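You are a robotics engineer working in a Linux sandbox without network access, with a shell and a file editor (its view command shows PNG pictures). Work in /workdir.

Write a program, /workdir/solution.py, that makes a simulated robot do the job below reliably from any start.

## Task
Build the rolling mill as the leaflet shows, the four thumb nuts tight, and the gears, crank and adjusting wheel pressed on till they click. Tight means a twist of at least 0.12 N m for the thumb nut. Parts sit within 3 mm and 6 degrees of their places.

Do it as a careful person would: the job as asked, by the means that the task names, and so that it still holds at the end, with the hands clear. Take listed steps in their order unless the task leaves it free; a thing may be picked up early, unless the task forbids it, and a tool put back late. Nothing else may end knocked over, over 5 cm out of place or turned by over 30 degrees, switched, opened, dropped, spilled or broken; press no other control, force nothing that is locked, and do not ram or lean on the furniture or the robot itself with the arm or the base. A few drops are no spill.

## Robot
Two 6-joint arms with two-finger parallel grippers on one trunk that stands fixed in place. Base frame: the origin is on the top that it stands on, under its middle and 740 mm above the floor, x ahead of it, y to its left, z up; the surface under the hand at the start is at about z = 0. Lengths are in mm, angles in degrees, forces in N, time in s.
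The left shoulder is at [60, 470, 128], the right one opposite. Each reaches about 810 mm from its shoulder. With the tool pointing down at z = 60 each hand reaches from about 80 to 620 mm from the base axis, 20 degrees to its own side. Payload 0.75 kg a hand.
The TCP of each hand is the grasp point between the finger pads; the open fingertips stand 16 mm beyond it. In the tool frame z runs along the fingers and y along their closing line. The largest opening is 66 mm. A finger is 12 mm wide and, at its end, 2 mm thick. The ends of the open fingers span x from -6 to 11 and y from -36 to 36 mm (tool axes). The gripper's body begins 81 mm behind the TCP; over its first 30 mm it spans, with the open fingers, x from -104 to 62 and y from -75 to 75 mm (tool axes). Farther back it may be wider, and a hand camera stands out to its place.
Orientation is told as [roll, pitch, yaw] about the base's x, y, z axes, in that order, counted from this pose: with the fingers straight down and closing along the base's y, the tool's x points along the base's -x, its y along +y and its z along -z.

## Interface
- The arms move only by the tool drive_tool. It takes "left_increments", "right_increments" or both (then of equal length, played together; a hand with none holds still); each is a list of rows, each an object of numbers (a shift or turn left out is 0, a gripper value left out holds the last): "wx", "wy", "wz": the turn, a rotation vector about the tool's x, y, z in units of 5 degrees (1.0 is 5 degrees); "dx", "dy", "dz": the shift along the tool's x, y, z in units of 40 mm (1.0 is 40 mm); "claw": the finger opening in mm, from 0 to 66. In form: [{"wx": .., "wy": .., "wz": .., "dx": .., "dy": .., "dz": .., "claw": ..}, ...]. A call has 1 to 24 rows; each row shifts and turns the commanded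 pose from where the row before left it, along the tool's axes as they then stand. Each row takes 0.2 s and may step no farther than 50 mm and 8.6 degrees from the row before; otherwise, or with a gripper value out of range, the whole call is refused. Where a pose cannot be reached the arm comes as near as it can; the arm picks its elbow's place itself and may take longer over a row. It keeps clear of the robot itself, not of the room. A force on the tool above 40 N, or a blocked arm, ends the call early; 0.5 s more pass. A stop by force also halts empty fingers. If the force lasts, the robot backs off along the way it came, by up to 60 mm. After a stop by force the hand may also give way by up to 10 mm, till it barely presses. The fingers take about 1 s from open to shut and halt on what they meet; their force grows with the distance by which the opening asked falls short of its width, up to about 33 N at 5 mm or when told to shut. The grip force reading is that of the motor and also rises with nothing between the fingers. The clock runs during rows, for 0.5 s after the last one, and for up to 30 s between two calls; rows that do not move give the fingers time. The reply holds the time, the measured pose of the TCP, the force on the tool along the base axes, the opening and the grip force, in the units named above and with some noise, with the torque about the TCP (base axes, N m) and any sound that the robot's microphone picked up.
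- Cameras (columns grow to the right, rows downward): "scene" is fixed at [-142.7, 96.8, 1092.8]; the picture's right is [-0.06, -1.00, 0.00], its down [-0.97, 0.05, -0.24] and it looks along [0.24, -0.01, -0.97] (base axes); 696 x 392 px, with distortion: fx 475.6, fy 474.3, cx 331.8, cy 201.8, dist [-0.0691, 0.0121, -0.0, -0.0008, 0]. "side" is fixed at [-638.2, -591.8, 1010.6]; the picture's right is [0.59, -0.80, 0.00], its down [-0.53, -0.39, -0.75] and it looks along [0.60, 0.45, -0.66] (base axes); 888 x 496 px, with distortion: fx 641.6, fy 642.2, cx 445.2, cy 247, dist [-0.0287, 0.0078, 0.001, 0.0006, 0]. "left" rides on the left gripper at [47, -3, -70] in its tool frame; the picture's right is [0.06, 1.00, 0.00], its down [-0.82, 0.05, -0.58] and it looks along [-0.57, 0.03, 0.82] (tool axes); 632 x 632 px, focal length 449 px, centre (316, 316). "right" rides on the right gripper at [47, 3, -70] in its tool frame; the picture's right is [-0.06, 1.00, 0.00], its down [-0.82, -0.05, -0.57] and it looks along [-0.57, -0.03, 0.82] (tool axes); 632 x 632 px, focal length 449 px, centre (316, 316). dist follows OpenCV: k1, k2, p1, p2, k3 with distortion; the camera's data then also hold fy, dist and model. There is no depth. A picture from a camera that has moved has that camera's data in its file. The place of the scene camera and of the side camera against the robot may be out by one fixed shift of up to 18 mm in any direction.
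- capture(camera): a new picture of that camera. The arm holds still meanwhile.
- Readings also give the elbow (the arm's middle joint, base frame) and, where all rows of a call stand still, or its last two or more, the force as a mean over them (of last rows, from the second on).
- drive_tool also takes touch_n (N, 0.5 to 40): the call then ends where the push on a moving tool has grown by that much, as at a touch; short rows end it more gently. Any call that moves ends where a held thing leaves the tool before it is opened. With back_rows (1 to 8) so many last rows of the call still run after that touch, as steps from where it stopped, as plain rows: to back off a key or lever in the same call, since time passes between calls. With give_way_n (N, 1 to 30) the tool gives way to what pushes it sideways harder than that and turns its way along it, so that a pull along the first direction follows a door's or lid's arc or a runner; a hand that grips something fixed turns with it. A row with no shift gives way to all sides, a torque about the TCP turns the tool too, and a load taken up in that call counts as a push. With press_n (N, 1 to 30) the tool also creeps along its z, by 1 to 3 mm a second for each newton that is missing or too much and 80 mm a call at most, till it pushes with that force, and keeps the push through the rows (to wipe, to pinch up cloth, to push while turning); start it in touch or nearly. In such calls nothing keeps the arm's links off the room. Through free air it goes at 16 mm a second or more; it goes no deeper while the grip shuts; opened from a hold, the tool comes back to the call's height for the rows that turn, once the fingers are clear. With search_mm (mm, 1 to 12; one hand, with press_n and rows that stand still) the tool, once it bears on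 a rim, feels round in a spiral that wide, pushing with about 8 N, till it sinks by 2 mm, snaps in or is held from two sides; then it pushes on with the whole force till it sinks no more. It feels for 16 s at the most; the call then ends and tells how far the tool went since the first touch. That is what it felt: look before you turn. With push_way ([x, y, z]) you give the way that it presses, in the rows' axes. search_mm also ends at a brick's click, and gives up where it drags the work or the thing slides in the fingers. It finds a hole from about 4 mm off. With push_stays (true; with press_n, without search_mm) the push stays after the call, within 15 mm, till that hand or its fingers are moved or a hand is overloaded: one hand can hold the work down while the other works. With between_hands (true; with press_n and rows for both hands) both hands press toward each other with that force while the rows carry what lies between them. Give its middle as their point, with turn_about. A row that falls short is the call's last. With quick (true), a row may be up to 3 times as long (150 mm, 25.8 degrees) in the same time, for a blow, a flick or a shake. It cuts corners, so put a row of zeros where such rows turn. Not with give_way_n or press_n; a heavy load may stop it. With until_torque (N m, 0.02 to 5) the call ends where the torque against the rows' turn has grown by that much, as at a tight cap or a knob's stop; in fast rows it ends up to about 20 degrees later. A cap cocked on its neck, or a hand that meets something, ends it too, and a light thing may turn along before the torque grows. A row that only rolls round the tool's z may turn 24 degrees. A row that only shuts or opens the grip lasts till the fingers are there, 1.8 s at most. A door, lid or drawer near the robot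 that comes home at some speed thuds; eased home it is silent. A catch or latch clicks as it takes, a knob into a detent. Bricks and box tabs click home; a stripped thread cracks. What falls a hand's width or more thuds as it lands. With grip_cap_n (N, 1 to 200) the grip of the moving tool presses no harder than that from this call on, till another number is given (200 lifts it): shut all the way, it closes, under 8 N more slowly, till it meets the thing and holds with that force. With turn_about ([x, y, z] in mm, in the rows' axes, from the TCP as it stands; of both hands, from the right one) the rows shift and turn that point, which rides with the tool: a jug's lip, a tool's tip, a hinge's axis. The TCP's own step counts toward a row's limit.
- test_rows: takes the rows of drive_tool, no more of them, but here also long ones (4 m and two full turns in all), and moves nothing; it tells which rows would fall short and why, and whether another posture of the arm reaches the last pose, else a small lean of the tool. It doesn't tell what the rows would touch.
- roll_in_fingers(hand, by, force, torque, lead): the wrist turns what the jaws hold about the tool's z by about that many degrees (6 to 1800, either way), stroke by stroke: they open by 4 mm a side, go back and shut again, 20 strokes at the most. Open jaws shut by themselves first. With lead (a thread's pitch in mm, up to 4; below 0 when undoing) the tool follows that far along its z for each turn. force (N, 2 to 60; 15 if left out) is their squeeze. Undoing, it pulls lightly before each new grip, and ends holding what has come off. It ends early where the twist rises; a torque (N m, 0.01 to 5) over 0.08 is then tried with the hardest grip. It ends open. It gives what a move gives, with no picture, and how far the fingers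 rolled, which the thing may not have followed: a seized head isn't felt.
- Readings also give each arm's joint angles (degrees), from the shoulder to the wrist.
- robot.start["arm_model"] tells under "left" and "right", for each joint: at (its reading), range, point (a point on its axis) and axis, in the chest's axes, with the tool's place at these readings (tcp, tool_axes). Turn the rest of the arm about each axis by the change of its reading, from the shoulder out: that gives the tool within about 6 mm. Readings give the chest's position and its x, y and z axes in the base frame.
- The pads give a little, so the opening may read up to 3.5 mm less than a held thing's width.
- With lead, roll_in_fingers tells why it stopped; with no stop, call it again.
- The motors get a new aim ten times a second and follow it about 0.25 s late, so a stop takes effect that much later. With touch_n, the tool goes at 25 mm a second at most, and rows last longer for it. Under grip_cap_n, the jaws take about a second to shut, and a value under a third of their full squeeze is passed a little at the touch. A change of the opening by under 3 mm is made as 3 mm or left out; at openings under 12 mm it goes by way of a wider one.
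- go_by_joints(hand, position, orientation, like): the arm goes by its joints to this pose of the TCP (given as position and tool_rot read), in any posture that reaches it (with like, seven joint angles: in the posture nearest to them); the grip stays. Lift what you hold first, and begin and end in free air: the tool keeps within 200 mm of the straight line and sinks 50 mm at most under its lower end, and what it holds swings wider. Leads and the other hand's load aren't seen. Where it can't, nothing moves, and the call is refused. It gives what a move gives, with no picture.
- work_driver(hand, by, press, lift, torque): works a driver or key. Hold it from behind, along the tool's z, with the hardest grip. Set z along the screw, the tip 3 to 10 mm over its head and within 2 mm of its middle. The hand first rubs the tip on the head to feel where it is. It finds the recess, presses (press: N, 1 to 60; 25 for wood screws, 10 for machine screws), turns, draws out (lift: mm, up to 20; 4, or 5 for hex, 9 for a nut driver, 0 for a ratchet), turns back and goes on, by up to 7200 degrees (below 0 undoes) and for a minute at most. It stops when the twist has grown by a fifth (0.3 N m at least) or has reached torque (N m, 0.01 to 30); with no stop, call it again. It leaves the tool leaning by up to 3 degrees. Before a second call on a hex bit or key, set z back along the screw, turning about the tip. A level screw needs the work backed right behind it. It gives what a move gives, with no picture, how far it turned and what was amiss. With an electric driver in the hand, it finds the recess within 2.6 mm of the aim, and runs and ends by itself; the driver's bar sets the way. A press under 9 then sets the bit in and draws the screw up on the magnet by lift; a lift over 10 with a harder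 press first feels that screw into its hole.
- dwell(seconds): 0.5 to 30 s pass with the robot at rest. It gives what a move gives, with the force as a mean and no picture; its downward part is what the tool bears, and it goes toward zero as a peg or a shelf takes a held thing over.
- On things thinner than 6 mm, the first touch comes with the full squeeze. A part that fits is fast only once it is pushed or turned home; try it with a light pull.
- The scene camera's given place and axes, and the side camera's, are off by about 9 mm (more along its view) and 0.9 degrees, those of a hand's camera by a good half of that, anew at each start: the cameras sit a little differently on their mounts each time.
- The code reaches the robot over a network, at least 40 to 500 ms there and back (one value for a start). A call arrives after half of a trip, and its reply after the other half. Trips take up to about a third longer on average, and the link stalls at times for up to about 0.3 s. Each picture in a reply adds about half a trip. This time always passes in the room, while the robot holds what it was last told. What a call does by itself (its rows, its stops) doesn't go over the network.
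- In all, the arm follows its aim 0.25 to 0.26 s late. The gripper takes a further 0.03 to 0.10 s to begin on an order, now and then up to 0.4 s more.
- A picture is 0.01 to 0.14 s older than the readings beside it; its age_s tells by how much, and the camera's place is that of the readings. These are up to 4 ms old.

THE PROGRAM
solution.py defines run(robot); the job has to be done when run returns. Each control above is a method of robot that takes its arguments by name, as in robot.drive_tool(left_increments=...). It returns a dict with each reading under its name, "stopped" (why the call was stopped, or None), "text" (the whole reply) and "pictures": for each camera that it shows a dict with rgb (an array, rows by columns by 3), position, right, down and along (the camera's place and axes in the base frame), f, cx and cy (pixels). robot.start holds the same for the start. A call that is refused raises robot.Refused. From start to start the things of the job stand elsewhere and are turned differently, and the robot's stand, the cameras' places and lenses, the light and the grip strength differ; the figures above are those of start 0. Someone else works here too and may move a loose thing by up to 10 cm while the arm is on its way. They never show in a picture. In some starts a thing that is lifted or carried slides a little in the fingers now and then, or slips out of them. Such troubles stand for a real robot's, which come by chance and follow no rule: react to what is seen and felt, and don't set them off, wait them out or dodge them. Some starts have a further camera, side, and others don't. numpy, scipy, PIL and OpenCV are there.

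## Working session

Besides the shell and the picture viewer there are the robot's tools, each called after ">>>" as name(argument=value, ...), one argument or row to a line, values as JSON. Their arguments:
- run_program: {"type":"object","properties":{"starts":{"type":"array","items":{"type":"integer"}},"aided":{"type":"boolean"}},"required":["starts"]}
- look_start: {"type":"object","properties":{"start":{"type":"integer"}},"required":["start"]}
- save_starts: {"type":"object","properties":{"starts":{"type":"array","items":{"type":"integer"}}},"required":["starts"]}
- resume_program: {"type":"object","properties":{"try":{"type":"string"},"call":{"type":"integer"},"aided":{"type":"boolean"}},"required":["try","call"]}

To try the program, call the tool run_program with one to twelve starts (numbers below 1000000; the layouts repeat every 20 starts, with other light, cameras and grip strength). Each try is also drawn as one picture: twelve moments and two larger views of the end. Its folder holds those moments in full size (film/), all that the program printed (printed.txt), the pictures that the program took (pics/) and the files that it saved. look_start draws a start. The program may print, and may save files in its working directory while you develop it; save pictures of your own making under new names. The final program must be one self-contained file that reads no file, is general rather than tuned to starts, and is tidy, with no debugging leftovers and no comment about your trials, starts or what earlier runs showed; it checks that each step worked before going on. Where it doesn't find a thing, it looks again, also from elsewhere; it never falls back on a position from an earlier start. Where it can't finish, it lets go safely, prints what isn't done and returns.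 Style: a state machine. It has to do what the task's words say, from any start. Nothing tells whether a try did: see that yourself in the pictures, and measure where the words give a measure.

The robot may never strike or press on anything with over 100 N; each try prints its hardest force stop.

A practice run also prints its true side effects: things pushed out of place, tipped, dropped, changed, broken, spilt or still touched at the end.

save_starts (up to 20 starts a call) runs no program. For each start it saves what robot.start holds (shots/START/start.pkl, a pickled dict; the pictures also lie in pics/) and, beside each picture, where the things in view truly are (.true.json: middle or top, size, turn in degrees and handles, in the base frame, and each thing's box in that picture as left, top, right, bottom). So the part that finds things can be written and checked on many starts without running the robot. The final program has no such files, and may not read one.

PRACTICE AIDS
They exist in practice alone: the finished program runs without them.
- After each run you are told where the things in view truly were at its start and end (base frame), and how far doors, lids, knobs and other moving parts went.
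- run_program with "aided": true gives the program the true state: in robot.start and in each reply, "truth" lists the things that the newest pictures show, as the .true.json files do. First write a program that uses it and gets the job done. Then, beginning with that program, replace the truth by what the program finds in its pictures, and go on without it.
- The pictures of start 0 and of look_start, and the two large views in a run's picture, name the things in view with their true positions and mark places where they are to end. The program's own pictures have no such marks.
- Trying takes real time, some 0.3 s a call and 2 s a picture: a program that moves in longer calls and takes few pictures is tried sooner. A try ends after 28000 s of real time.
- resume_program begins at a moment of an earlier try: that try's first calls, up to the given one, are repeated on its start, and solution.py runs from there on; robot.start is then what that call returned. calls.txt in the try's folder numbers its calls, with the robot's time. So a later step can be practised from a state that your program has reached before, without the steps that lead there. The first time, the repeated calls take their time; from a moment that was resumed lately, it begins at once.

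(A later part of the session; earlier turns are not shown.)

```bash
cd /workdir; cat src/40_view* src/45_fallen*
```

```text
# ---------------------------------------------------------------- fitting shapes to pictures

DRAWS = 1.3 * np.random.default_rng(0).standard_normal((1500, 6))
CHANCE = 0.42


@dataclasses.dataclass
class Fit:
    """A shape's pose in one picture, and what its edges tell about it.

    `score` is the share of the length `seen` that was met, `merit` the length met beyond chance.
    """
    pose: np.ndarray
    score: float = 0.0
    seen: float = 0.0
    merit: float = 0.0
    information: np.ndarray = None
    pull: np.ndarray = None


class View:
    """One picture, the camera's pose, and the things known to stand in it."""

    def __init__(self, picture, pose):
        self.rgb = picture["rgb"]
        self.pose = pose
        self.focal = picture["f"]
        self.centre = np.array([picture["cx"], picture["cy"]]) - 0.5
        self.blind = np.zeros(self.rgb.shape[:2], np.uint8)
        self.standing = []
        image = cv2.GaussianBlur(np.sqrt(self.rgb.astype(np.float32) + 10), (0, 0), 0.7)
        self.slope = [cv2.Scharr(image, cv2.CV_32F, *way) for way in ((1, 0), (0, 1))]
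        grain = np.percentile(np.sum(self.slope[0][::3, ::3] ** 2 + self.slope[1][::3, ::3] ** 2, axis=2), 40)
        self.slope = [s / (np.sqrt(grain) + 0.7) for s in self.slope]

    def pixels(self, points):
        """Pixels of points given in the camera's axes."""
        return points[..., :2] / np.maximum(points[..., 2:], 5.0) * self.focal + self.centre

    def project(self, points):
        return self.pixels(apply(inverse(self.pose), points))

    def shows(self, pixels, border=3):
        (height, width), x, y = self.blind.shape, pixels[..., 0], pixels[..., 1]
        inside = (x > border) & (x < width - 1 - border) & (y > border) & (y < height - 1 - border)
        return inside & (self.blind[(inside * (y + 0.5)).astype(int), (inside * (x + 0.5)).astype(int)] == 0)

    def eye(self, pose):
        return apply(inverse(pose), self.pose[:3, 3])

    def hidden(self, points):
        """Which of the points lie in or behind the things that stand in the view."""
        hidden = np.zeros(len(points), bool)
        rays = unit(points - self.pose[:3, 3])
        for shape, pose in self.standing:
            middle = apply(pose, shape.middle) - self.pose[:3, 3]
            near = (rays @ middle) ** 2 > middle @ middle - shape.radius ** 2
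            if near.any():
                hidden[near] |= shape.hides(apply(inverse(pose), points[near]), self.eye(pose))
        return hidden

    def visible(self, shape, pose):
        """The edge points of a shape that this picture shows: points, directions, rows of its table."""
        points, along, rows = shape.outline(self.eye(pose))
        free = self.shows(self.project(apply(pose, points))) & ~self.hidden(apply(pose, points + shape.mouths[rows]))
        return points[free], along[free], rows[free]

    def linearise(self, pose, points, along):
        """Pixels of edge points, the edges' normals there, and how a twist of the pose moves them."""
        local = inverse(self.pose) @ pose
        placed = apply(local, points)
        pixels = self.pixels(placed)
        run = self.pixels(placed + 0.1 * along @ local[:3, :3].T) - pixels
        normals = unit(run[:, ::-1] * [1, -1])
        depth = np.maximum(placed[:, 2:], 5.0)
        outward = -dot(normals, pixels - self.centre)[:, None]
        rate = np.hstack([normals * self.focal, outward]) / depth @ local[:3, :3]
        return pixels, normals, np.hstack([rate, np.radians(cross(points, rate))]), size(run) * 10

    def edges(self, pixels, normals, bright, reach):
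        """Along each normal: the offsets at which the picture has an edge of that direction, and its clarity."""
        offsets = np.arange(-np.ceil(reach) - 1, np.ceil(reach) + 1.5, 0.5, dtype=np.float32)
        px, py, nx, ny = np.hstack([pixels, normals]).T.astype(np.float32)[..., None]
        x, y = px + offsets * nx, py + offsets * ny
        gx, gy = (sum(cv2.remap(s, x + k * ny, y - k * nx, cv2.INTER_LINEAR, borderMode=cv2.BORDER_REPLICATE)
                      for k in (-1.2, 0, 1.2)).transpose(2, 0, 1).copy() / 3 for s in self.slope)
        rise = gx * nx + gy * ny
        height = np.sqrt(np.sum(rise ** 2, axis=0)) * (rise.sum(axis=0) * bright[:, None] >= 0)
        skew = np.sqrt(np.sum((gx * ny - gy * nx) ** 2, axis=0))[:, 1:-1]
        before, here, after = height[:, :-2], height[:, 1:-1], height[:, 2:]
        peak = (here >= before) & (here > after) & self.shows(np.dstack([x, y])[:, 1:-1], 1)
        fine = 0.25 * (before - after) / np.minimum(before - 2 * here + after, -1e-6)
        clarity = np.maximum(here - 1.5 * skew, 0) ** 2
        return offsets[1:-1] + np.clip(fine, -0.5, 0.5), np.where(peak, clarity / (clarity + 4.0), 0)

    def match(self, pixels, normals, bright, blur):
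        """The likeliest edge near each point: its offset, and the trust that it earns."""
        offsets, clarity = self.edges(pixels, normals, bright, 2.5 * blur)
        likely = clarity ** 2 * np.exp(-0.5 * (offsets / blur) ** 2)
        total = likely.sum(axis=1)
        return np.sum(likely * offsets, axis=1) / (total + 1e-9), total / (total + 0.15)

    def fit(self, shape, prior, doubt, start=None, blurs=(4, 3, 2, 1.5, 1, 1, 0.8)):
        """Draws a shape onto the picture's edges, held to `prior` with the covariance `doubt`."""
        pose = prior if start is None else start
        stiffness = np.linalg.inv(doubt)
        for step, blur in enumerate(blurs):
            if step % 2 == 0:
                points, along, rows = self.visible(shape, pose)
                if len(rows) < 8:
                    return Fit(pose)
            pixels, normals, rates, stretch = self.linearise(pose, points, along)
            offsets, trust = self.match(pixels, normals, shape.table[rows, 13], blur)
            length = shape.table[rows, 11] * np.minimum(stretch * shape.spacing, 5.0)
            runs = shape.table[rows, 12].astype(int)
            weights = length * trust
            weights = weights / (15.0 + np.bincount(runs, weights)[runs]) / (0.4 * blur) ** 2
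            information = rates.T @ (rates * weights[:, None])
            pull = rates.T @ (weights * offsets)
            twist = np.linalg.solve(information + stiffness, pull - stiffness @ to_twist(inverse(prior) @ pose))
            pose = pose @ from_twist(twist)
        merit = length / np.maximum(shape.table[rows, 11], 0.6) @ (trust - CHANCE)
        return Fit(pose, length @ trust / length.sum(), length.sum(), merit, information, pull - information @ twist)

    def field(self):
        """The crisp edges' directions as doubled angles, blurred so that a rough pose already meets them."""
        gx, gy = self.slope
        xx, yy, xy = np.sum(gx * gx, axis=2), np.sum(gy * gy, axis=2), np.sum(gx * gy, axis=2)
        height = np.sqrt(xx + yy)
        crisp = np.maximum(height - 0.8 * cv2.GaussianBlur(height, (0, 0), 2.5), 0) ** 2 * (self.blind == 0)
        field = np.dstack([xx - yy, 2 * xy]) * (crisp / (crisp + 2) / (xx + yy + 1))[..., None]
        return cv2.GaussianBlur(field.astype(np.float32), (0, 0), 1.6)

    def mute(self):
        """Takes the edges of the things that are known out of the rough scores."""
        for shape, pose in self.standing:
            for pixel in self.project(apply(pose, self.visible(shape, pose)[0])):
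                cv2.circle(self.field, tuple(map(int, pixel + 0.5)), 4, (0, 0), -1)

    def scan(self, shape, pose, edges, twists, most=120):
        """Rough scores of a shape's edges at many small twists off a pose."""
        if len(edges[0]) < 20:
            return np.zeros(len(twists))
        points, along, rows = (values[::len(values) // most + 1] for values in edges)
        _, normals, _, stretch = self.linearise(pose, points, along)
        local = inverse(self.pose) @ pose
        moves = [0 * points + axis for axis in (X, Y, Z)] + [np.radians(cross(axis, points)) for axis in (X, Y, Z)]
        terms = np.array([apply(local, points)] + [move @ local[:3, :3].T for move in moves], np.float32)
        x, y, z = np.column_stack([np.ones(len(twists)), twists]).astype(np.float32) @ terms.transpose(2, 0, 1).copy()
        scale, (cx, cy) = np.float32(self.focal) / np.maximum(z, 5), self.centre.astype(np.float32)
        field = cv2.remap(self.field, x * scale + cx, y * scale + cy, cv2.INTER_LINEAR)
        nx, ny = normals.T
        weights = shape.table[rows, 11] * np.minimum(stretch * shape.spacing, 5.0)
        wanted = np.column_stack([nx * nx - ny * ny, 2 * nx * ny]) * (weights / weights.sum())[:, None]
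        return field.reshape(len(twists), -1) @ wanted.ravel().astype(np.float32)

    def locate(self, shape, prior, doubt):
        """The best fit of a shape that is expected at `prior`, begun from several likely poses."""
        points, along, rows = self.visible(shape, prior)
        if len(rows) < 20:
            return Fit(prior)
        rates = self.linearise(prior, points, along)[2]
        root = np.linalg.cholesky(doubt)
        twists, starts = DRAWS @ root.T, []
        scores = self.scan(shape, prior, (points, along, rows), twists) - 0.001 * np.sum(DRAWS ** 2, axis=1)
        for twist in twists[np.argsort(-scores)[:40]]:
            if len(starts) < 8 and all(np.std(rates @ (twist - other)) > 1.8 for other in starts):
                starts.append(twist)
        fits = [self.fit(shape, prior, doubt)]
        fits += [self.fit(shape, prior, doubt, prior @ from_twist(twist), (2.5, 2, 1.5, 1, 1, 0.8)) for twist in starts]
        strain = [np.sum(np.linalg.solve(root, to_twist(inverse(prior) @ fit.pose)) ** 2) for fit in fits]
        return fits[np.argmax([fit.score - 0.002 * cost for fit, cost in zip(fits, strain)])]

    def marked(self, shape, pose, least=0.2):
        """Whether the picture has a shape's holes and ticks, or its edges if it has none of those."""
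        points, along, rows = self.visible(shape, pose)
        bright = shape.table[rows, 13]
        telling = (bright != 0) | ~shape.table[:, 13].any()
        if telling.sum() < 10:
            return False
        pixels, normals, _, _ = self.linearise(pose, points[telling], along[telling])
        return self.match(pixels, normals, bright[telling], 1.5)[1].mean() > least

    def tells(self, kind, pose):
        """Whether a roller shows its own features and not the other one's; any other part passes."""
        return kind not in TOKENS or all(self.marked(shape, pose, least) == (other is kind)
                                         for other, (shape, least) in TOKENS.items())

    def bears_out(self, kind, fit):
        """Whether a fit is good enough, and of the right colour and markings, to be a part of this kind."""
        return (fit.score > kind.least and self.marked(kind.shape, fit.pose) and self.tells(kind, fit.pose)
                and self.coloured(kind.colour, apply(fit.pose, kind.shape.core)))

    def tones(self):
        red, green, blue = np.moveaxis(cv2.blur(self.rgb.astype(np.float32), (3, 3)) + 2, 2, 0)
        brightness = np.maximum(red, green)
        return np.dstack([np.log(red / green), np.log(green / blue), brightness / np.median(brightness[self.blind == 0])])

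    def coloured(self, colour, points):
        """Whether a set of points, or each of several sets, shows a colour on average."""
        pixels = self.project(points)
        shown = self.shows(pixels)[..., None]
        at = np.where(shown, pixels + 0.5, 0).astype(int)
        tone = np.sum(self.tones[at[..., 1], at[..., 0]] * shown, axis=-2) / (shown.sum(axis=-2) + 1e-9)
        red, yellow, brightness = np.moveaxis(tone, -1, 0)
        values = np.stack([np.degrees(np.arctan2(yellow, red)), np.hypot(red, yellow), brightness], axis=-1)
        low, high = np.transpose(COLOURS[colour])
        return (shown.mean(axis=(-2, -1)) > 0.6) & np.all((values >= low) & (values < high), axis=-1)

    def search(self, kind, low, high, level, headings, most):
        """The likeliest poses of a kind of part that rests at `level` between the corners `low` and `high`."""
        side = 44
        grid = np.array([(x, y, 0) for x in range(1 - side // 2, side // 2, 2) for y in range(1 - side // 2, side // 2, 2)])
        found = []
        for x, y in itertools.product(*(np.arange(a + side / 2, b + side / 2, side) for a, b in zip(low, high))):
            if not self.shows(self.project(grid + [x, y, level])).any():
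                continue
            for angle in headings:
                pose = shift(x, y, level + kind.rest) @ turn(Z, angle)
                steps = grid[self.coloured(kind.colour, grid[:, None] + apply(pose, kind.shape.core))]
                if len(steps):
                    twists = np.hstack([steps @ pose[:3, :3], 0 * steps])
                    scores = self.scan(kind.shape, pose, self.visible(kind.shape, pose), twists)
                    found.append((scores.max(), shift(*steps[scores.argmax()]) @ pose))
        poses = []
        for score, pose in sorted(found, key=lambda entry: -entry[0]):
            if score > 0.05 and all(gap > 8 or angle > 20 for gap, angle in (apart(pose, other) for other in poses)):
                poses.append(pose)
                if len(poses) == most:
                    break
        return poses


# ---------------------------------------------------------------- finding a part that lies anyhow

LEANS = [turn(Y, angle) for angle in range(0, 181, 45)] + [turn(X, 90), turn(X, -90)]
ATTITUDES = [turn(Z, angle) @ lean for lean in LEANS for angle in range(0, 360, 10)]
FLIPS = [turn(Y, 90), turn(Y, 180), turn(Y, -90), turn(Z, 180)]
PATCH = np.array([(0, 0, 10)] + [(7 * np.cos(angle), 7 * np.sin(angle), 10) for angle in range(6)])
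TUMBLED_DOUBT = spread(8, 8, 8, 15, 15, 15)
BETWEEN_VIEWS = spread(1.5, 1.5, 1.5, 1, 1, 1)


def distinct(kind, ranked, most, crowd):
    """The first few of some poses that differ from each other, and no more than `crowd` at one place."""
    poses, middles = [], np.zeros((0, 3))
    for pose in ranked:
        middle = apply(pose, kind.shape.middle)
        gaps = np.linalg.norm(middles - middle, axis=1)
        turns = (pose[:3, :3].T @ poses[index][:3, :3] for index in np.flatnonzero(gaps < 6))
        if np.sum(gaps < 15) < crowd and all(t[2, 2] < 0.94 or (kind.period >= 180 and abs(t[0, 0]) < 0.94) for t in turns):
            poses, middles = poses + [pose], np.vstack([middles, middle])
            if len(poses) == most:
                break
    return poses


def ledges(view, spot, reach):
    """Points round a spot, on the bench and on top of things, where a part could have come to rest."""
    def grid(low, high, level):
        return np.array([(x, y, level) for x in np.arange(low[0], high[0], 3) for y in np.arange(low[1], high[1], 3)])

    points = [grid(spot - reach, spot + reach, TRAY_FLOOR)]
    for shape, pose in view.standing:
        points += [apply(pose, grid(low - 9, high + 9, high[2])) for low, high in shape.boxes]
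    points = np.vstack(points)
    return points[np.linalg.norm((points - spot)[:, :2], axis=1) < reach]


def rummage(view, kind, spot, reach, most):
    """Rough poses of a part that may lie in any attitude near a spot."""
    shape, points = kind.shape, ledges(view, spot, reach)
    points = points[view.coloured(kind.colour, points[:, None] + PATCH)]
    points = points[~view.hidden(points + 10 * Z)]
    rests = [shape.grounded(attitude) for attitude in ATTITUDES if tilt_of(attitude) < kind.steepest]
    tiles, scores = np.round((points - spot)[:, :2] / 100), np.zeros((len(rests), len(points)))
    for tile in np.unique(tiles, axis=0):
        here = np.all(tiles == tile, axis=1)
        middle = points[here].mean(axis=0)
        steps = points[here] - middle
        for row, rest in zip(scores, rests):
            pose = shift(*middle) @ rest
            edges = shape.outline(view.eye(pose))
            row[here] = view.scan(shape, pose, edges, np.hstack([steps @ pose[:3, :3], 0 * steps]), 70) * len(edges[2]) ** 0.3
    order = np.unravel_index(np.argsort(-scores, axis=None)[:6000], scores.shape)
    return distinct(kind, (shift(*points[column]) @ rests[row] for row, column in zip(*order)), most, 5)


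def possible(view, kind, pose):
    """Whether a part could lie so: of its colour, not sunk into anything, and on the bench or on another thing."""
    def gap(points):
        return min(shape.distance(apply(inverse(other) @ pose, points)).min() for shape, other in view.standing)

    core, height = kind.shape.core, kind.shape.lowest(pose)
    return (tilt_of(pose) < kind.steepest and height > -7 and view.coloured(kind.colour, apply(pose, core))
            and gap(core) > -2 and (height < TRAY_FLOOR + 10 or gap(kind.shape.table[::4, :3]) < 6))


def flipped(kind, pose, twists=()):
    """A pose's quarter and half turns about the part's middle, and small twists of it."""
    middle = shift(*kind.shape.middle)
    return [pose @ middle @ change @ inverse(middle) for change in FLIPS + [from_twist(twist) for twist in twists]]


def refine(view, kind, poses):
    """Fits begun from rough poses, and then again and again from turns of the best ones; the best first."""
    fits = []
    for twists in np.split(DRAWS[:32] * [1.5, 1.5, 1.5, 14, 14, 14], 4):
        tried = (view.fit(kind.shape, pose, TUMBLED_DOUBT, blurs=(4, 3, 2.5, 2, 1.5, 1, 1, 0.8)) for pose in poses)
        fits += [fit for fit in tried if fit.seen > 60 and possible(view, kind, fit.pose)]
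        fits.sort(key=lambda fit: -fit.merit)
        poses = [other for pose in distinct(kind, [fit.pose for fit in fits], 5, 2) for other in flipped(kind, pose, twists)]
    return fits


def agree(views, kind, pose):
    """The fits that several views make of one pose, each held to what the others have told."""
    doubt, fits = 0.4 * TUMBLED_DOUBT, {}
    for view in views * 2:
        fit = view.locate(kind.shape, pose, doubt)
        if fit.seen > 60:
            fits[view], pose = fit, fit.pose
            doubt = np.linalg.inv(np.linalg.inv(doubt) + fit.information) + BETWEEN_VIEWS
    sound = sum(possible(view, kind, fit.pose) for view, fit in fits.items()) > max(len(fits) / 2, 1)
    return list(fits.values()) if sound and any(view.tells(kind, fit.pose) for view, fit in fits.items()) else []


def tidied(kind, pose):
    """A fitted pose without a roller's meaningless roll, and without a tilt that is only the fit's error."""
    level = shift(*pose[:3, 3]) @ turn(Z, heading(pose))
    if kind in (PLAIN, GROOVED):
        return level @ turn(Y, -np.degrees(np.arcsin(pose[2, 0])))
    return level if tilt_of(pose) < 5 else pose
```

```bash
cd /workdir; cat src/60_hand* src/80_steps*
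```

```text
# ---------------------------------------------------------------- one arm with its gripper and camera

LENS = shift(47, 0, -70) @ turn(Y, -35.1) @ turn(Z, 90)
LENS_SKEW = 3.43
MOUNT_DOUBT = spread(4, 4, 7, 0.5, 0.5, 0.5)
SLACK_DOUBT = spread(0.5, 0.5, 0.5, 0.12, 0.12, 0.12)
FINGERTIP, PAD = 17.0, 3.0
# A finger's corners: far side at the root, both ends of the tip, and the outer edge that faces the camera.
FINGER = np.array([(-23.6, 6.2, -44), (-1.1, -0.1, 17.6), (7.6, -0.1, 17.6), (8.7, 1.9, 17.6), (15, 15.8, -14)])
# Balls (middle and radius) that cover a finger's wide root, and the gripper's body with its camera.
ROOT = np.array([(x, radius, z, radius) for far, z, radius in ((-8, -30, 11), (-11, -55, 16), (-15, -76, 20)) for x in (far, 7)])
BODY = np.array([(x, y, -98, 20) for x in (-18, 8) for y in range(-58, 59, 29)]
                + [(0, 0, -135, 40), (0, 0, -170, 38), (0, 0, -205, 45), (-55, 0, -118, 26), (-88, 0, -118, 30),
                   (49, 0, -72, 14)])
HAND_WEIGHT = 4.6
HELD_UP, BLOCKED = 12.0, 18.0  # N
FAR_SHORT = 16.0
LEAST_PLAY = np.array([0.23, 0.12, 0.1, 0.08, 0.1, 0.25])


class Setback(Exception):
    """A step did not go as planned."""


def finger_corners(width):
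    return [(FINGER + [0, width / 2, 0]) * [1, side, 1] for side in (-1, 1)]


class Hand:
    """Moves an arm so that its true pose, not just its command, gets where it is wanted."""

    def __init__(self, robot, side, belief):
        self.robot, self.side = robot, side
        sign = 1 if side == "right" else -1
        self.joints = Joints(belief, sign)
        self.tool = Node(belief, self.joints, np.eye(4), SLACK_DOUBT)
        self.camera = Node(belief, self.tool, turn(Z, sign * LENS_SKEW) @ LENS, MOUNT_DOUBT)
        self.held = None
        self.heard = ""
        self.mounted = False
        self.note(robot.start)
        self.last_look = self.joints.read
        # A joint is commanded beyond where it is wanted: by its sag, by the `slack` of its friction, by a learned `lead`.
        self.slack, self.lead = np.zeros(6), np.zeros(6)
        self.rest()

    def note(self, reply):
        """Takes in the readings of a reply."""
        angles = np.delete(reply[self.side + "_joint angles"], 2)
        pose = shift(*reply[self.side + "_position"])
        pose[:3, :3] = Rotation.from_euler("xyz", reply[self.side + "_tool_rot"], degrees=True).as_matrix()
        self.joints.read = self.refined(angles, pose @ DOWNWARD)
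        self.width = reply[self.side + "_grip_width"]
        self.felt = np.array(reply[self.side + "_wrist_force"])
        self.twist = -np.array(reply[self.side + "_wrist_torque"]) @ (pose @ DOWNWARD)[:3, 2]
        self.listen(reply)
        return reply

    def listen(self, reply):
        self.heard += "".join(line for line in reply["text"].splitlines() if "heard" in line)

    @property
    def clicked(self):
        return "snap" in self.heard or "click" in self.heard

    def refined(self, angles, pose):
        """Joint readings, made as fine as the reading of the tool's pose."""
        now = self.joints.place(angles)
        scale = np.array([1, 1, 1, 2, 2, 2])
        rates = scale[:, None] * (carried(inverse(now)) @ self.joints.screws(angles))
        return angles + np.linalg.solve(rates.T @ rates + 0.02 * np.eye(6), rates.T @ (scale * to_twist(inverse(now) @ pose)))

    def posture(self, pose, like=None):
        """The readings at which the tool truly has a pose; None where it can't get there."""
        target = pose @ inverse(self.tool.local)
        angles = self.joints.solve(target, False)
        if angles is None:
            return None
        if like is not None:
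            angles = self.joints.nearest(target, like)
        elif abs(angles[3]) > 90:
            angles = self.joints.solve(target, True)
        angles = angles - self.joints.local
        free = np.all((angles > JOINT_RANGE[0] + 3) & (angles < JOINT_RANGE[1] - 3)) and angles[2] > 22
        return angles if free else None

    def pose_at(self, posture):
        return self.joints.place(posture + self.joints.local) @ self.tool.local

    def hull(self, width=None):
        """Balls (middle and radius, in the tool's axes) that cover the hand and what it holds."""
        width, points = self.width if width is None else width, []
        roots = [(ROOT + [0, width / 2, 0, 0]) * [1, side, 1, 1] for side in (-1, 1)]
        for corners in finger_corners(width):
            points += [np.linspace(corners[a], corners[b], 6) for a, b in ((1, 0), (3, 4))]
        if self.held is not None:
            edges = self.held.kind.shape.table[:, :3]
            points.append(apply(self.held.local, edges[::len(edges) // 40]))
        points = np.vstack(points)
        return np.vstack([BODY, *roots, np.column_stack([points, np.ones(len(points))])])

    def sag(self, posture):
        weight = 0 if self.held is None else self.held.kind.weight
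        return self.joints.yielding(posture, -HAND_WEIGHT * Z, 100) + self.joints.yielding(posture, -weight * Z - self.force)

    def play(self, posture):
        """How far each joint's command may stray before the joint follows it."""
        return LEAST_PLAY + 0.6 * np.abs(self.joints.yielding(posture, -HAND_WEIGHT * Z, 100))

    def rest(self):
        """Where the command is no longer known, takes it to be the one that holds the arm as it stands."""
        self.wanted, self.force, self.adrift = self.joints.read, np.zeros(3), True
        self.aim = self.joints.place(self.wanted - self.sag(self.wanted) + self.slack + self.lead)

    def resume(self):
        """Lifts the arm a little by an order that is not relative, so that its command is known again."""
        angles = self.posture(raised(self.tool.pose, 8), self.joints.read)
        if angles is None:
            angles = self.joints.read
        slack = np.clip(angles - self.joints.read, -self.play(angles), self.play(angles))
        command = angles - self.sag(angles) + slack
        aim = self.joints.place(command)
        orientation = Rotation.from_matrix((aim @ DOWNWARD)[:3, :3]).as_euler("xyz", degrees=True)
        with contextlib.suppress(self.robot.Refused):
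            self.note(self.robot.go_by_joints(hand=self.side, position=aim[:3, 3].tolist(),
                                              orientation=orientation.tolist(), like=np.insert(command, 2, 0).tolist()))
            self.aim, self.wanted, self.slack, self.lead, self.adrift = aim, angles, slack, np.zeros(6), False
            self.catch_up()

    def send(self, rows, **options):
        """Plays rows, and tells why they were cut short, if they were."""
        for first in range(0, len(rows), 24):
            reply = self.note(self.robot.drive_tool(**{self.side + "_increments": rows[first:first + 24]}, **options))
            if reply["stopped"] or "out of reach" in reply["text"]:
                self.rest()
                return reply["stopped"] or "out of reach"
        return None

    def drive(self, rows):
        stop = self.send(rows)
        if stop:
            raise Setback(f"the {self.side} arm was stopped: {stop}")

    @property
    def rolled(self):
        return self.joints.sign * self.joints.read[5]

    def roll(self, angle, pace, **options):
        """Rolls the hand round what is between its pads, so many degrees a row."""
        count = int(abs(angle) / pace) + 1
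        stop = self.send([{"wz": float(angle) / count / 5}] * count, turn_about=[PAD, 0, 0], **options)
        self.rest()
        return stop

    def rows_to(self, posture):
        """The rows that command the arm on to a posture."""
        self.wanted = posture
        aim = self.joints.place(posture - self.sag(posture) + self.slack + self.lead)
        gap, angle = apart(self.aim, aim)
        count = int(max(gap / 49, angle / 8.4)) + 1
        rows = []
        for pose in [between(self.aim, aim, (k + 1) / count) for k in range(count)]:
            twist = to_twist(inverse(self.aim) @ pose) / [40, 40, 40, 5, 5, 5]
            rows.append(dict(zip(("dx", "dy", "dz", "wx", "wy", "wz"), twist.tolist())))
            self.aim = pose
        return rows

    def steer(self, postures, claw=None, learn=1.0):
        """Plays a path, and learns a share of how far the joints trail at its end."""
        rows = []
        for posture in postures:
            play = self.play(posture)
            self.slack = np.clip(self.slack + 2 * (posture - self.wanted), -play, play)
            rows += self.rows_to(posture)
        if claw is not None:
            rows[0]["claw"] = float(claw)
        self.drive(rows + [{}])
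        if learn and apart(self.pose_at(self.wanted), self.tool.pose)[0] > FAR_SHORT:
            raise self.blocked()
        self.catch_up(learn)

    def blocked(self):
        self.relax()
        return Setback(f"something is in the {self.side} hand's way")

    def settle(self):
        """Waits for the hand, which drifts on unread for a while after the wrist has been nearly straight."""
        self.note(self.robot.dwell(seconds=3.5))
        self.catch_up()

    def catch_up(self, share=1.0):
        trail = share * (self.wanted - self.joints.read)
        self.lead, self.wanted = np.clip(self.lead + trail, -4, 4), self.wanted - trail

    def follow(self, poses, learn=1.0):
        postures = [self.wanted]
        for pose in poses:
            postures.append(self.posture(pose, postures[-1]))
            if postures[-1] is None:
                raise Setback(f"a pose is out of the {self.side} arm's reach")
        self.steer(postures[1:], learn=learn)

    def glide(self, goal, step=15, learn=1.0):
        """Goes straight to a pose."""
        start = self.pose_at(self.wanted)
        gap, angle = apart(start, goal)
        count = int(max(gap / step, angle / 6)) + 1
        self.follow([between(start, goal, (k + 1) / count) for k in range(count)], learn)

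    def retreat(self, move):
        """Draws the hand back by a shift, as nearly straight as the joints allow."""
        start, postures = self.joints.place(self.wanted), [self.wanted]
        for share in np.linspace(0, 1, int(size(move) / 6) + 2)[1:]:
            angles = self.joints.nearest(shift(*share * move) @ start, postures[-1])
            if angles is not None:
                postures.append(np.clip(angles, JOINT_RANGE[0] + 3, JOINT_RANGE[1] - 3))
        self.steer(postures, learn=0)

    def creep(self, goals):
        """Steps through poses in free air.  The joints stick at rest, so only a steady advance homes in on a line."""
        for goal in goals:
            self.glide(goal, learn=0.6)
            if -self.felt @ goal[:3, 2] > BLOCKED:
                raise self.blocked()

    def feed(self, goal, way, lag=np.inf):
        """Goes to a pose along a direction, in touch with a guide, till it is there, is held up, or trails by `lag`."""
        left = (goal - self.pose_at(self.wanted))[:3, 3] @ way
        for step in itertools.chain((2.5, 2.5, 5), itertools.repeat(12)):
            left -= np.clip(left - 1, 2.5, min(step, lag))
            self.glide(shift(*-left * way) @ goal, step=4, learn=0)
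            short = (goal - self.tool.pose)[:3, 3] @ way
            if -self.felt @ way > HELD_UP or short < 1 or short > left + lag or left < -9:
                return

    def bear(self, force, posture=None):
        """Presses with a force, in a posture or else where it has got to."""
        before, rows = self.force, []
        for self.force in np.linspace(before, force, 4)[1:]:
            rows += self.rows_to(self.joints.read if posture is None else posture)
        self.drive(rows + [{}, {}])

    def relax(self):
        self.bear(np.zeros(3))

    def grip(self, width):
        self.drive([{"claw": float(width)}, {}])

    def photo(self):
        """A picture of this hand's camera, and the joint readings that go with it."""
        reply = self.robot.capture(camera=self.side)
        self.listen(reply)
        picture = reply["pictures"][self.side]
        pose = shift(*picture["position"])
        pose[:3, :3] = Rotation.from_matrix(np.column_stack([picture[way] for way in ("right", "down", "along")])).as_matrix()
        self.joints.read = self.refined(self.joints.read, pose @ inverse(turn(Z, self.joints.sign * LENS_SKEW) @ LENS))
        return picture, self.joints.read

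    def view(self, picture, read):
        """A picture as a view from where the camera is believed to have been, with the fingers masked."""
        kept = np.exp(-np.abs(read - self.last_look).sum() / 80)
        self.joints.read = self.last_look = read
        self.tool.local = from_twist(kept * to_twist(self.tool.local))
        self.tool.fade(kept, (1 - kept ** 2) * SLACK_DOUBT)
        view = View(picture, self.camera.pose)
        for corners, side in zip(finger_corners(self.width), (-1, 1)):
            outline = view.project(apply(self.tool.pose, np.vstack([corners, corners[-1] + [0, side * 80, 0]])))
            below = [[outline[-1, 0], 1500], outline[0] + 3 * (outline[0] - outline[1])]
            polygon = np.vstack([outline, below]).astype(np.int32)
            cv2.fillPoly(view.blind, [polygon], 1)
            cv2.polylines(view.blind, [polygon], True, 1, 9)
        return view

    def find_mount(self, picture):
        """Learns from the outline of the open fingers how the camera sits on the gripper."""
        fingers = Shape(2.0)
        for corners in finger_corners(self.width):
            for a, b in ((0, 1), (1, 2), (3, 4)):
                fingers.line(corners[a], corners[b])
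        view = View(picture, self.camera.pose)
        _, known, noise = self.tool.belief.relation(self.camera, self.tool)
        starts = [self.tool.pose @ shift(*offset) for offset in itertools.product((-9, 0, 9), repeat=3)]
        rough = max((view.locate(fingers, start, 0.5 * (known + noise)) for start in starts), key=lambda fit: fit.score)
        fit = view.fit(fingers, self.tool.pose, known + noise, rough.pose, (1.5, 1, 1, 0.8))
        self.mounted = fit.score > 0.68
        if self.mounted:
            self.tool.belief.learn(self.camera, self.tool, fit)


# ---------------------------------------------------------------- the leaflet

@dataclasses.dataclass
class Grip:
    """The tool's pose in a part's axes, the part's width there, and whether it serves only to set the part upright."""
    pose: np.ndarray
    width: float
    righting: bool = False


@dataclasses.dataclass
class Hold:
    """How a kind of part is gripped: its width, the fingertips' height on it, and the tool's possible turns."""
    width: float
    tip: float
    bearings: tuple = (0,)
    pitches: tuple = (0,)

    def grips(self):
        """The tool's poses in the part's axes."""
        return [shift(z=self.tip + 4.2 * abs(np.sin(np.radians(pitch)))) @ turn(Z, bearing) @ turn(Y, pitch)
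                @ DOWNWARD @ shift(-PAD, 0, -FINGERTIP) for bearing, pitch in itertools.product(self.bearings, self.pitches)]


HOLDS = {BEARING: Hold(18, 4, (90, -90)), SPACER: Hold(18, 16.5, (90, -90)), PRESSURE: Hold(18, 12, (90, -90)),
         YOKE: Hold(30, 2, (0, 180)), PLAIN: Hold(32, -5, (180,)), GROOVED: Hold(32, -5, (180,)), NUT: Hold(21, 2.5),
         GEAR: Hold(32, 1.3, pitches=(14, 20, 27, 34)), CRANK: Hold(HUB_WIDTH, 3, (180, 162, 198), (14, 20, 27, 34)),
         WHEEL: Hold(44, 13, pitches=(0, -12, -22, 12, 22))}


def round_nips(middle, width):
    return [(shift(*middle) @ turn(Z, angle), width) for angle in range(0, 180, 15)]


def block_nips(height):
    return [(shift(z=height / 2), 60)] + [(shift(0, y, height / 2) @ way, width) for y in (-13, 13)
                                          for way, width in ((turn(Z, 90), 18), (turn(X, 90), height))]


# The places at which the fingers can take a part that has fallen over: they close along y, on so wide a piece.
NIPS = {BEARING: block_nips(20), SPACER: block_nips(33), PRESSURE: block_nips(21),
        YOKE: [(shift(x, 0, 6), width) for x, width in ((-40, 60), (0, 30), (40, 60))],
        PLAIN: [(shift(), 32)], GROOVED: [(shift(), 32)], NUT: round_nips((0, 0, 7), 21) + [(shift(z=7) @ turn(X, 90), 14)],
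        GEAR: round_nips((0, 0, 5), 32), WHEEL: round_nips((0, 0, 18), 44) + round_nips((0, 0, 6), 20),
        CRANK: round_nips((0, 0, 7), HUB_WIDTH) + round_nips((46.8, 0, 30), 15.6)}


def righting_grips(kind, pose):
    """The grips on a fallen part that come from above."""
    for (nip, width), pitch, roll in itertools.product(NIPS[kind], range(0, 360, 12), (0, 180)):
        grip = nip @ turn(Y, pitch) @ turn(Z, roll) @ shift(-PAD, 0, 3 - FINGERTIP)
        if tilt_of(pose @ grip) > 128:
            yield Grip(grip, width, True)


def best_rest(kind, grip):
    """The most upright pose on the origin in which a grip can set a part down, and how much work that leaves."""
    options = []
    for pitch in range(-46, 39, 6):
        pose = kind.shape.grounded(turn(Y, pitch) @ DOWNWARD @ inverse(grip))
        tilt, height = tilt_of(pose), apply(pose, kind.shape.middle)[2]
        tips = apply(pose @ grip, FINGER[1:3])[:, 2].min()
        options.append((700 * round(tilt / 90) + 0.4 * wrapped(tilt, 90) ** 2 + 12 * height + 40 * min(tips - 1, 0) ** 2
                        + 0.02 * pitch ** 2, pose))
    return min(options, key=lambda option: option[0])


def toppled(kind, pose):
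    """The pose into which a part tips when it is let go: with its steepest axis upright."""
    axis = max([*pose[:3, :3].T, *-pose[:3, :3].T], key=lambda axis: axis[2])
    return kind.shape.grounded(from_twist(np.r_[0, 0, 0, np.degrees(cross(axis, Z))]) @ pose)


def rise(tool):
    """The most upward way that runs between the fingers."""
    return unit(Z - tool[2, 1] * tool[:3, 1])


@dataclasses.dataclass(eq=False)
class Step:
    """A part goes along its own -z to a seat in the frame's axes, where it is laid, screwed, pressed or handed over.

    It is guided over the last `stroke` of that way, is clear of everything at `reach`, and is let
    go `early` where the fingers have no room to go on.  It has to meet its guide within `play`,
    and the hand may trail its command by `lag` on the way.
    """
    kind: Kind
    side: str
    seat: np.ndarray
    stroke: float
    reach: float
    early: float = 0.0
    manner: str = "lay"
    play: tuple = (1.1, 1.1)
    lag: float = np.inf


def over_posts(kind, x, level, early=0.0):
    return Step(kind, "left", shift(x, 0, level), POST_TOP - level, POST_TOP - level, early)


def into_bearings(kind, level):
    return Step(kind, "right", shift(z=level), 16, POST_TOP + 16 - level, play=(0.6, 1.5))


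def onto_thread(x, y):
    return Step(NUT, "right" if x > 0 else "left", shift(x, y, NUT_SEAT), POST_TOP - NUT_SEAT, 15, manner="screw", lag=6)


def onto_shaft(kind, start, tip, level):
    return Step(kind, "right", shift(start, 0, level) @ turn(Y, 90), tip - start, tip - start, manner="press", lag=3)


def handover(side):
    """Rests a nut on the yoke, where both hands reach it."""
    return Step(NUT, side, shift(25, 0, YOKE_TOP), 0, 22, manner="rest")


def leaflet():
    return [over_posts(BEARING, 40, 50), over_posts(BEARING, -40, 50), into_bearings(PLAIN, LOWER_AXIS),
            over_posts(SPACER, 40, 70, 1.0), over_posts(SPACER, -40, 70, 1.0), into_bearings(GROOVED, UPPER_AXIS),
            over_posts(PRESSURE, 40, 103, 4.5), over_posts(PRESSURE, -40, 103, 4.5), over_posts(YOKE, 0, 124),
            *(onto_thread(x, y) for x, y in POSTS),
            onto_shaft(GEAR, 51, 81.5, LOWER_AXIS), onto_shaft(GEAR, 51, 64.7, UPPER_AXIS),
            onto_shaft(CRANK, 65, 81.5, LOWER_AXIS), Step(WHEEL, "right", shift(z=144), 12, 12, manner="press")]


def alike(kind):
    """The turns about its z that are all one to a round part; any other part is built in as it was packed."""
    return [turn(Z, angle) for angle in range(0, 360, 360 if kind.period >= 180 else int(kind.period) or 15)]
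```

```bash
cd /workdir; cat src/00_head* src/10_geo* src/30_parts* src/50_belief*
```

```text
"""Builds the rolling mill of the leaflet with two soft-jointed arms.

Every thing is found by fitting its edges in the hand cameras' pictures.  One Kalman filter holds
the things' poses together with the errors of the arms and cameras, so each part is aimed at its
place as the hand that holds it sees both.  A state machine takes the leaflet's steps in order and
checks each before the next.  Lengths are in mm, angles in degrees, forces in N.
"""

import contextlib
import dataclasses
import functools
import itertools

import cv2
import numpy as np
from scipy.sparse.csgraph import dijkstra
from scipy.spatial.transform import Rotation


# ---------------------------------------------------------------- geometry

X, Y, Z = np.eye(3)


def dot(a, b):
    return np.einsum("...i,...i->...", a, b)


def cross(a, b):
    return a[..., [1, 2, 0]] * b[..., [2, 0, 1]] - a[..., [2, 0, 1]] * b[..., [1, 2, 0]]


def size(v):
    return np.sqrt(dot(v, v))


def unit(v):
    return v / np.maximum(size(v), 1e-9)[..., None]


def turn(axis, degrees):
    """A 4 x 4 turn about an axis through the origin."""
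    pose = np.eye(4)
    pose[:3, :3] = cv2.Rodrigues(np.asarray(axis, float) * np.radians(degrees))[0]
    return pose


def shift(x=0.0, y=0.0, z=0.0):
    pose = np.eye(4)
    pose[:3, 3] = x, y, z
    return pose


def inverse(pose):
    back = np.eye(4)
    back[:3, :3] = pose[:3, :3].T
    back[:3, 3] = -pose[:3, :3].T @ pose[:3, 3]
    return back


def apply(pose, points):
    return points @ pose[:3, :3].T + pose[:3, 3]


def from_twist(twist):
    """The pose for six numbers: a shift in mm and a rotation vector in degrees."""
    return shift(*twist[:3]) @ turn(twist[3:], 1.0)


def to_twist(pose):
    return np.r_[pose[:3, 3], Rotation.from_matrix(pose[:3, :3]).as_rotvec(degrees=True)]


def apart(a, b):
    """Distance and angle between two poses."""
    twist = to_twist(inverse(a) @ b)
    return np.linalg.norm(twist[:3]), np.linalg.norm(twist[3:])


def between(a, b, share):
    return a @ from_twist(share * to_twist(inverse(a) @ b))


def heading(pose):
    return np.degrees(np.arctan2(pose[1, 0], pose[0, 0]))


def tilt_of(pose):
    return np.degrees(np.arccos(np.clip(pose[2, 2], -1, 1)))


def wrapped(degrees, period=360.0):
    return (degrees + period / 2) % period - period / 2


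def spread(*sigmas):
    return np.diag(np.square(np.array(sigmas, float)))


def carried(pose):
    """Takes a small twist in the axes of `pose` to the same motion in its parent's axes."""
    rot = pose[:3, :3]
    return np.block([[rot, np.radians(cross(pose[:3, 3], rot.T).T)], [np.zeros((3, 3)), rot]])


def raised(pose, height):
    return shift(z=height) @ pose


# ---------------------------------------------------------------- the mill's parts
# Upright parts have their origin under their middle, rollers in the middle of the barrel.
# The frame's x runs along the rollers to the drive side; its nameplate faces -y.

POSTS = list(itertools.product((-40, 40), (-22, 22)))
POST_TOP = 145.2
LOWER_AXIS, UPPER_AXIS = 69.5, 102.55
YOKE_TOP = 136.0
NUT_SEAT = 137.0
TRAY_FLOOR = 6.0
HUB_WIDTH, GEAR_FACE = 21.1, 8.0
NUT_OVER = shift(z=14) @ turn(Y, 180)


def frame_shape(posts):
    shape = Shape(2.0)
    shape.box((-61.8, -54.8, 0), (61.8, 54.8, 10), rounding=1.3)
    shape.box((-51.3, -33.1, 6), (51.3, 33.1, 50), rounding=3.4, foot=0)
    shape.loop([(x, -33.2, z) for x, z in ((-35.2, 17.8), (35.2, 17.8), (35.2, 43.3), (-35.2, 43.3))])
    for x, y in itertools.product((-48, 48), (-44, 44)):
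        shape.loop([(x + 6.26 * np.sin(a), y + 6.26 * np.cos(a), 17) for a in np.arange(6) * np.pi / 3])
        shape.rod(2, (x, y, 10), 7, 5.6, rims=(0, 0), weight=0)
    for x, y in posts:
        shape.rod(2, (x, y, 50), 82, 4, rims=(0, 0))
        shape.rod(2, (x, y, 132), POST_TOP - 132.7, 4, rims=(0, 0), weight=0.5)
        shape.ring(2, (x, y, POST_TOP), 3, weight=1.5)
    return shape


def block_shape(height, notch_below, notch_above):
    shape = Shape()
    half, end, notch = 8.9, 29.85, 7.4
    shape.solid((-9, -notch - 1, notch * notch_below), (9, notch + 1, height - notch * notch_above))
    for side in (-1, 1):
        shape.solid((-9, min(side * notch, side * 30), 0), (9, max(side * notch, side * 30), height))
        shape.bore((0, side * 22, height - 1), 4.4, 1, 1.5)
        shape.bore((0, side * 22, 1), 4.4, -1, 1.5)
        for y in (-end, end):
            shape.line((side * half, y, 0), (side * half, y, height))
    for z, notched, arc, weight in ((0, notch_below, (0, 180), 0.6), (height, notch_above, (180, 360), 1.0)):
        for first, last in ((-end, -notch), (notch, end)) if notched else ((-end, end),):
            shape.loop([(-half, first, z), (half, first, z), (half, last, z), (-half, last, z)], weight=weight)
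        for x in (-half, half) if notched else ():
            shape.ring(0, (x, 0, z), notch, arc)
    return shape


def roller_shape(tip):
    shape = Shape()
    shape.rod(0, (-29.5, 0, 0), 59, 15.9)
    shape.rod(0, (-52, 0, 0), 22.5, 7, rims=(1, 0))
    shape.rod(0, (29.5, 0, 0), 21.5, 7, rims=(0, 1))
    shape.rod(0, (51, 0, 0), tip - 51, 5, rims=(0, 1))
    return shape


def groove_shape():
    shape = Shape()
    for x in (1.1, 7.1, 13.5, 16, 21.2, 24.5):
        shape.ring(0, (x, 0, 0), 15.9, (15, 165))
    return shape


def stub_shape():
    shape = Shape()
    shape.rod(0, (67, 0, 0), 14.5, 5, rims=(0, 1))
    return shape


def yoke_shape():
    shape = Shape()
    quarter = [(48.9, 29.9), (31.1, 29.9), (31.1, 14.9)]
    half = quarter + [(-x, y) for x, y in reversed(quarter)]
    corners = half + [(-x, -y) for x, y in half]
    shape.loop([(x, y, 0) for x, y in corners], weight=0.6)
    shape.loop([(x, y, 11.7) for x, y in corners])
    for x, y in corners:
        shape.line((x, y, 0), (x, y, 11.7))
    for x, y in POSTS:
        shape.bore((x, y, 10.8), 4.4, 1, 1.5)
        shape.bore((x, y, 1), 4.4, -1, 1.5)
    shape.solid((-32, -15, 0), (32, 15, 11.7))
    shape.solid((-49, -30, 0), (-31, 30, 11.7))
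    shape.solid((31, -30, 0), (49, 30, 11.7))
    shape.rod(2, (0, 0, 11.7), 8.3, 10.3, rims=(0.5, 1))
    shape.rod(2, (0, 0, 20), 11.3, 4, rims=(0, 0))
    shape.ring(2, (0, 0, 32), 3.3)
    return shape


def nut_shape():
    shape = Shape(1.0)
    shape.rod(2, (0, 0, 0), 12.8, 10.45, rims=(0.5, 0.7))
    shape.ring(2, (0, 0, 14), 9.45)
    shape.bore((0, 0, 12.7), 4.3, 1, 2)
    shape.ring(2, (0, 0, 0), 9.45, outward=-Z)
    shape.bore((0, 0, 1.3), 4.3, -1, 2)
    return shape


def add_hub(shape, foot, chamfer, bright):
    shape.rod(2, (0, 0, foot), 13.5 - foot, HUB_WIDTH / 2, rims=(0.5, 0.7))
    shape.ring(2, (0, 0, 14), 10, weight=0.7)
    shape.ring(2, (0, 0, 14), 5.2 + chamfer, weight=0.7)
    shape.ring(2, (0, 0, 14 - chamfer), 5.2, outward=Z, bright=bright, weight=1.2)
    shape.ring(2, (0, 0, 0.2), 5.5, outward=-Z, bright=-bright, weight=1.2)


def gear_shape():
    shape = Shape(1.0)
    shape.rod(2, (0, 0, 0), GEAR_FACE, 16.6, rims=(0, 0), weight=0)
    shape.ring(2, (0, 0, GEAR_FACE), 15.6, weight=0.6)
    shape.ring(2, (0, 0, 0), 15.6, outward=-Z, weight=0.8)
    add_hub(shape, GEAR_FACE, 0.5, -1)
    return shape


def crank_shape():
    shape = Shape(1.2)
    add_hub(shape, 0, 1.2, 0)
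    shape.box((7, -6.9, 0), (54.7, 6.9, 6.6), rounding=1.0)
    shape.rod(2, (46.8, 0, 9), 40, 7.8, rims=(0, 0))
    shape.ring(2, (46.8, 0, 53.7), 5.5, weight=0.5)
    return shape


def wheel_shape():
    shape = Shape(1.2)
    shape.rod(2, (0, 0, 0), 13, 10, rims=(0, 0), weight=0)
    shape.rod(2, (0, 0, 13), 10, 21.85, rims=(0.7, 1))
    shape.ring(2, (0, 0, 25.3), 20, weight=0.4)
    shape.ring(2, (0, 0, 0), 10, outward=-Z)
    shape.bore((0, 0, 0.3), 4.7, -1, 1.2)
    for angle in range(0, 360, 18):
        tick = apply(turn(Z, angle), np.array([(14, -0.45, 25.5), (18.3, -0.45, 25.5), (18.3, 0.45, 25.5), (14, 0.45, 25.5)]))
        shape.line(*tick[:2], outward=Z, bright=1)
        shape.line(*tick[2:], outward=Z, bright=1)
    return shape


def tray_shape(left, right, near, far):
    shape, rim = Shape(3.0), 6
    for x in (left, right - rim):
        shape.box((x, near, 0), (x + rim, far, 13), foot=0.3)
    for y in (near, far - rim):
        shape.box((left, y, 0), (right, y + rim, 13), foot=0.3)
    return shape


@dataclasses.dataclass(eq=False)
class Kind:
    """A sort of part: its looks, the turn after which they repeat, its weight, how high its origin rests, the
    score that a fit of it needs, and the tilt beyond which it is the same as at a smaller one."""
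    name: str
    shape: Shape
    colour: str
    period: float
    weight: float = 0.0
    rest: float = 0.0
    least: float = 0.55
    steepest: float = 181


PLINTH = Kind("frame", frame_shape([]), "green", 360)
FRAME = Kind("frame", frame_shape(POSTS), "green", 360)
BEARING = Kind("bottom bearing", block_shape(20, False, True), "copper", 180, 1.4)
SPACER = Kind("spacer bearing", block_shape(33, True, True), "brass", 180, 2.2, steepest=110)
PRESSURE = Kind("pressure block", block_shape(21, True, False), "grey", 180, 1.4)
PLAIN = Kind("plain roller", roller_shape(81.5), "grey", 360, 4.2, rest=16, least=0.45, steepest=35)
GROOVED = Kind("grooved roller", roller_shape(64.7), "grey", 360, 4.0, rest=16, least=0.45, steepest=35)
YOKE = Kind("yoke", yoke_shape(), "green", 180, 3.0)
NUT = Kind("thumb nut", nut_shape(), "brass", 0, 0.3, steepest=110)
GEAR = Kind("gear", gear_shape(), "grey", 0, 0.5, least=0.5)
CRANK = Kind("crank", crank_shape(), "red", 360, 0.6)
WHEEL = Kind("adjusting wheel", wheel_shape(), "black", 18, 0.4, least=0.47)
TOKENS = {GROOVED: (groove_shape(), 0.07), PLAIN: (stub_shape(), 0.3)}  # what tells the rollers apart, and the score it needs

COLOURS = {
    # bounds on the hue, the saturation, and the brightness against the picture's median
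    "green": ((95, 180), (0.09, 9), (0, 9)),
    "red": ((-35, 35), (0.12, 9), (0, 9)),
    "copper": ((20, 62), (0.12, 9), (0, 9)),
    "brass": ((54, 100), (0.15, 9), (0, 9)),
    "grey": ((-181, 181), (0, 0.2), (0.3, 9)),
    "black": ((-181, 181), (0, 0.3), (0, 1.2)),
}
# ---------------------------------------------------------------- what is believed

PICTURE_DOUBT = spread(0.15, 0.15, 0.25, 0.05, 0.05, 0.05)


class Belief:
    """A Kalman filter over a tree of poses: joints, tools, cameras, the frame and its parts."""

    def __init__(self):
        self.nodes = []
        self.doubt = np.zeros((0, 0))

    def enlist(self, node):
        self.nodes.append(node)
        self.doubt = np.pad(self.doubt, (0, 6))
        return slice(len(self.doubt) - 6, len(self.doubt))

    def rates(self, node):
        """How the state's errors move a node, as a twist in the base frame."""
        rates = np.zeros((6, len(self.doubt)))
        while node is not None:
            rates[:, node.slot] = node.own_rates()
            node = node.parent
        return rates

    def relation(self, camera, node):
        """The rates of a node's pose as a camera sees it, and the doubt of that pose and of a picture of it."""
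        rates = carried(inverse(node.pose)) @ (self.rates(node) - self.rates(camera))
        lens = carried(inverse(node.pose) @ camera.pose)
        return rates, rates @ self.doubt @ rates.T, lens @ PICTURE_DOUBT @ lens.T

    def learn(self, camera, node, fit):
        """Takes in what a fit tells about a node and the camera that saw it."""
        rates, known, noise = self.relation(camera, node)
        surprise = fit.pull - fit.information @ to_twist(inverse(fit.pose) @ node.pose)
        gain = self.doubt @ rates.T @ np.linalg.inv(np.eye(6) + fit.information @ (known + noise))
        change = gain @ surprise
        self.doubt = self.doubt - gain @ fit.information @ rates @ self.doubt
        self.doubt = (self.doubt + self.doubt.T) / 2
        for each in self.nodes:
            each.nudge(change[each.slot])


class Node:
    """A pose that is known only roughly, relative to a parent (None for the base frame)."""

    def __init__(self, belief, parent, local, doubt):
        self.belief = belief
        self.slot = belief.enlist(self)
        self.attach(parent, local, doubt)

    def attach(self, parent, local, doubt):
        self.parent, self.local = parent, local
        self.fade(0.0, doubt)

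    def fade(self, kept, doubt):
        """Keeps only a share of what is known about this node, and adds a doubt."""
        self.belief.doubt[self.slot] *= kept
        self.belief.doubt[:, self.slot] *= kept
        self.belief.doubt[self.slot, self.slot] += doubt

    @property
    def pose(self):
        return self.local if self.parent is None else self.parent.pose @ self.local

    def own_rates(self):
        return carried(self.pose)

    def nudge(self, twist):
        self.local = self.local @ from_twist(twist)


class Thing(Node):
    """The frame or one of its parts."""

    def __init__(self, belief, kind):
        super().__init__(belief, None, np.eye(4), np.zeros((6, 6)))
        self.kind = kind
        self.built_in = self.fallen = False

    def lying(self, doubt):
        """A doubt in the base frame's axes, in the thing's own."""
        back = np.kron(np.eye(2), self.pose[:3, :3].T)
        return back @ doubt @ back.T
```

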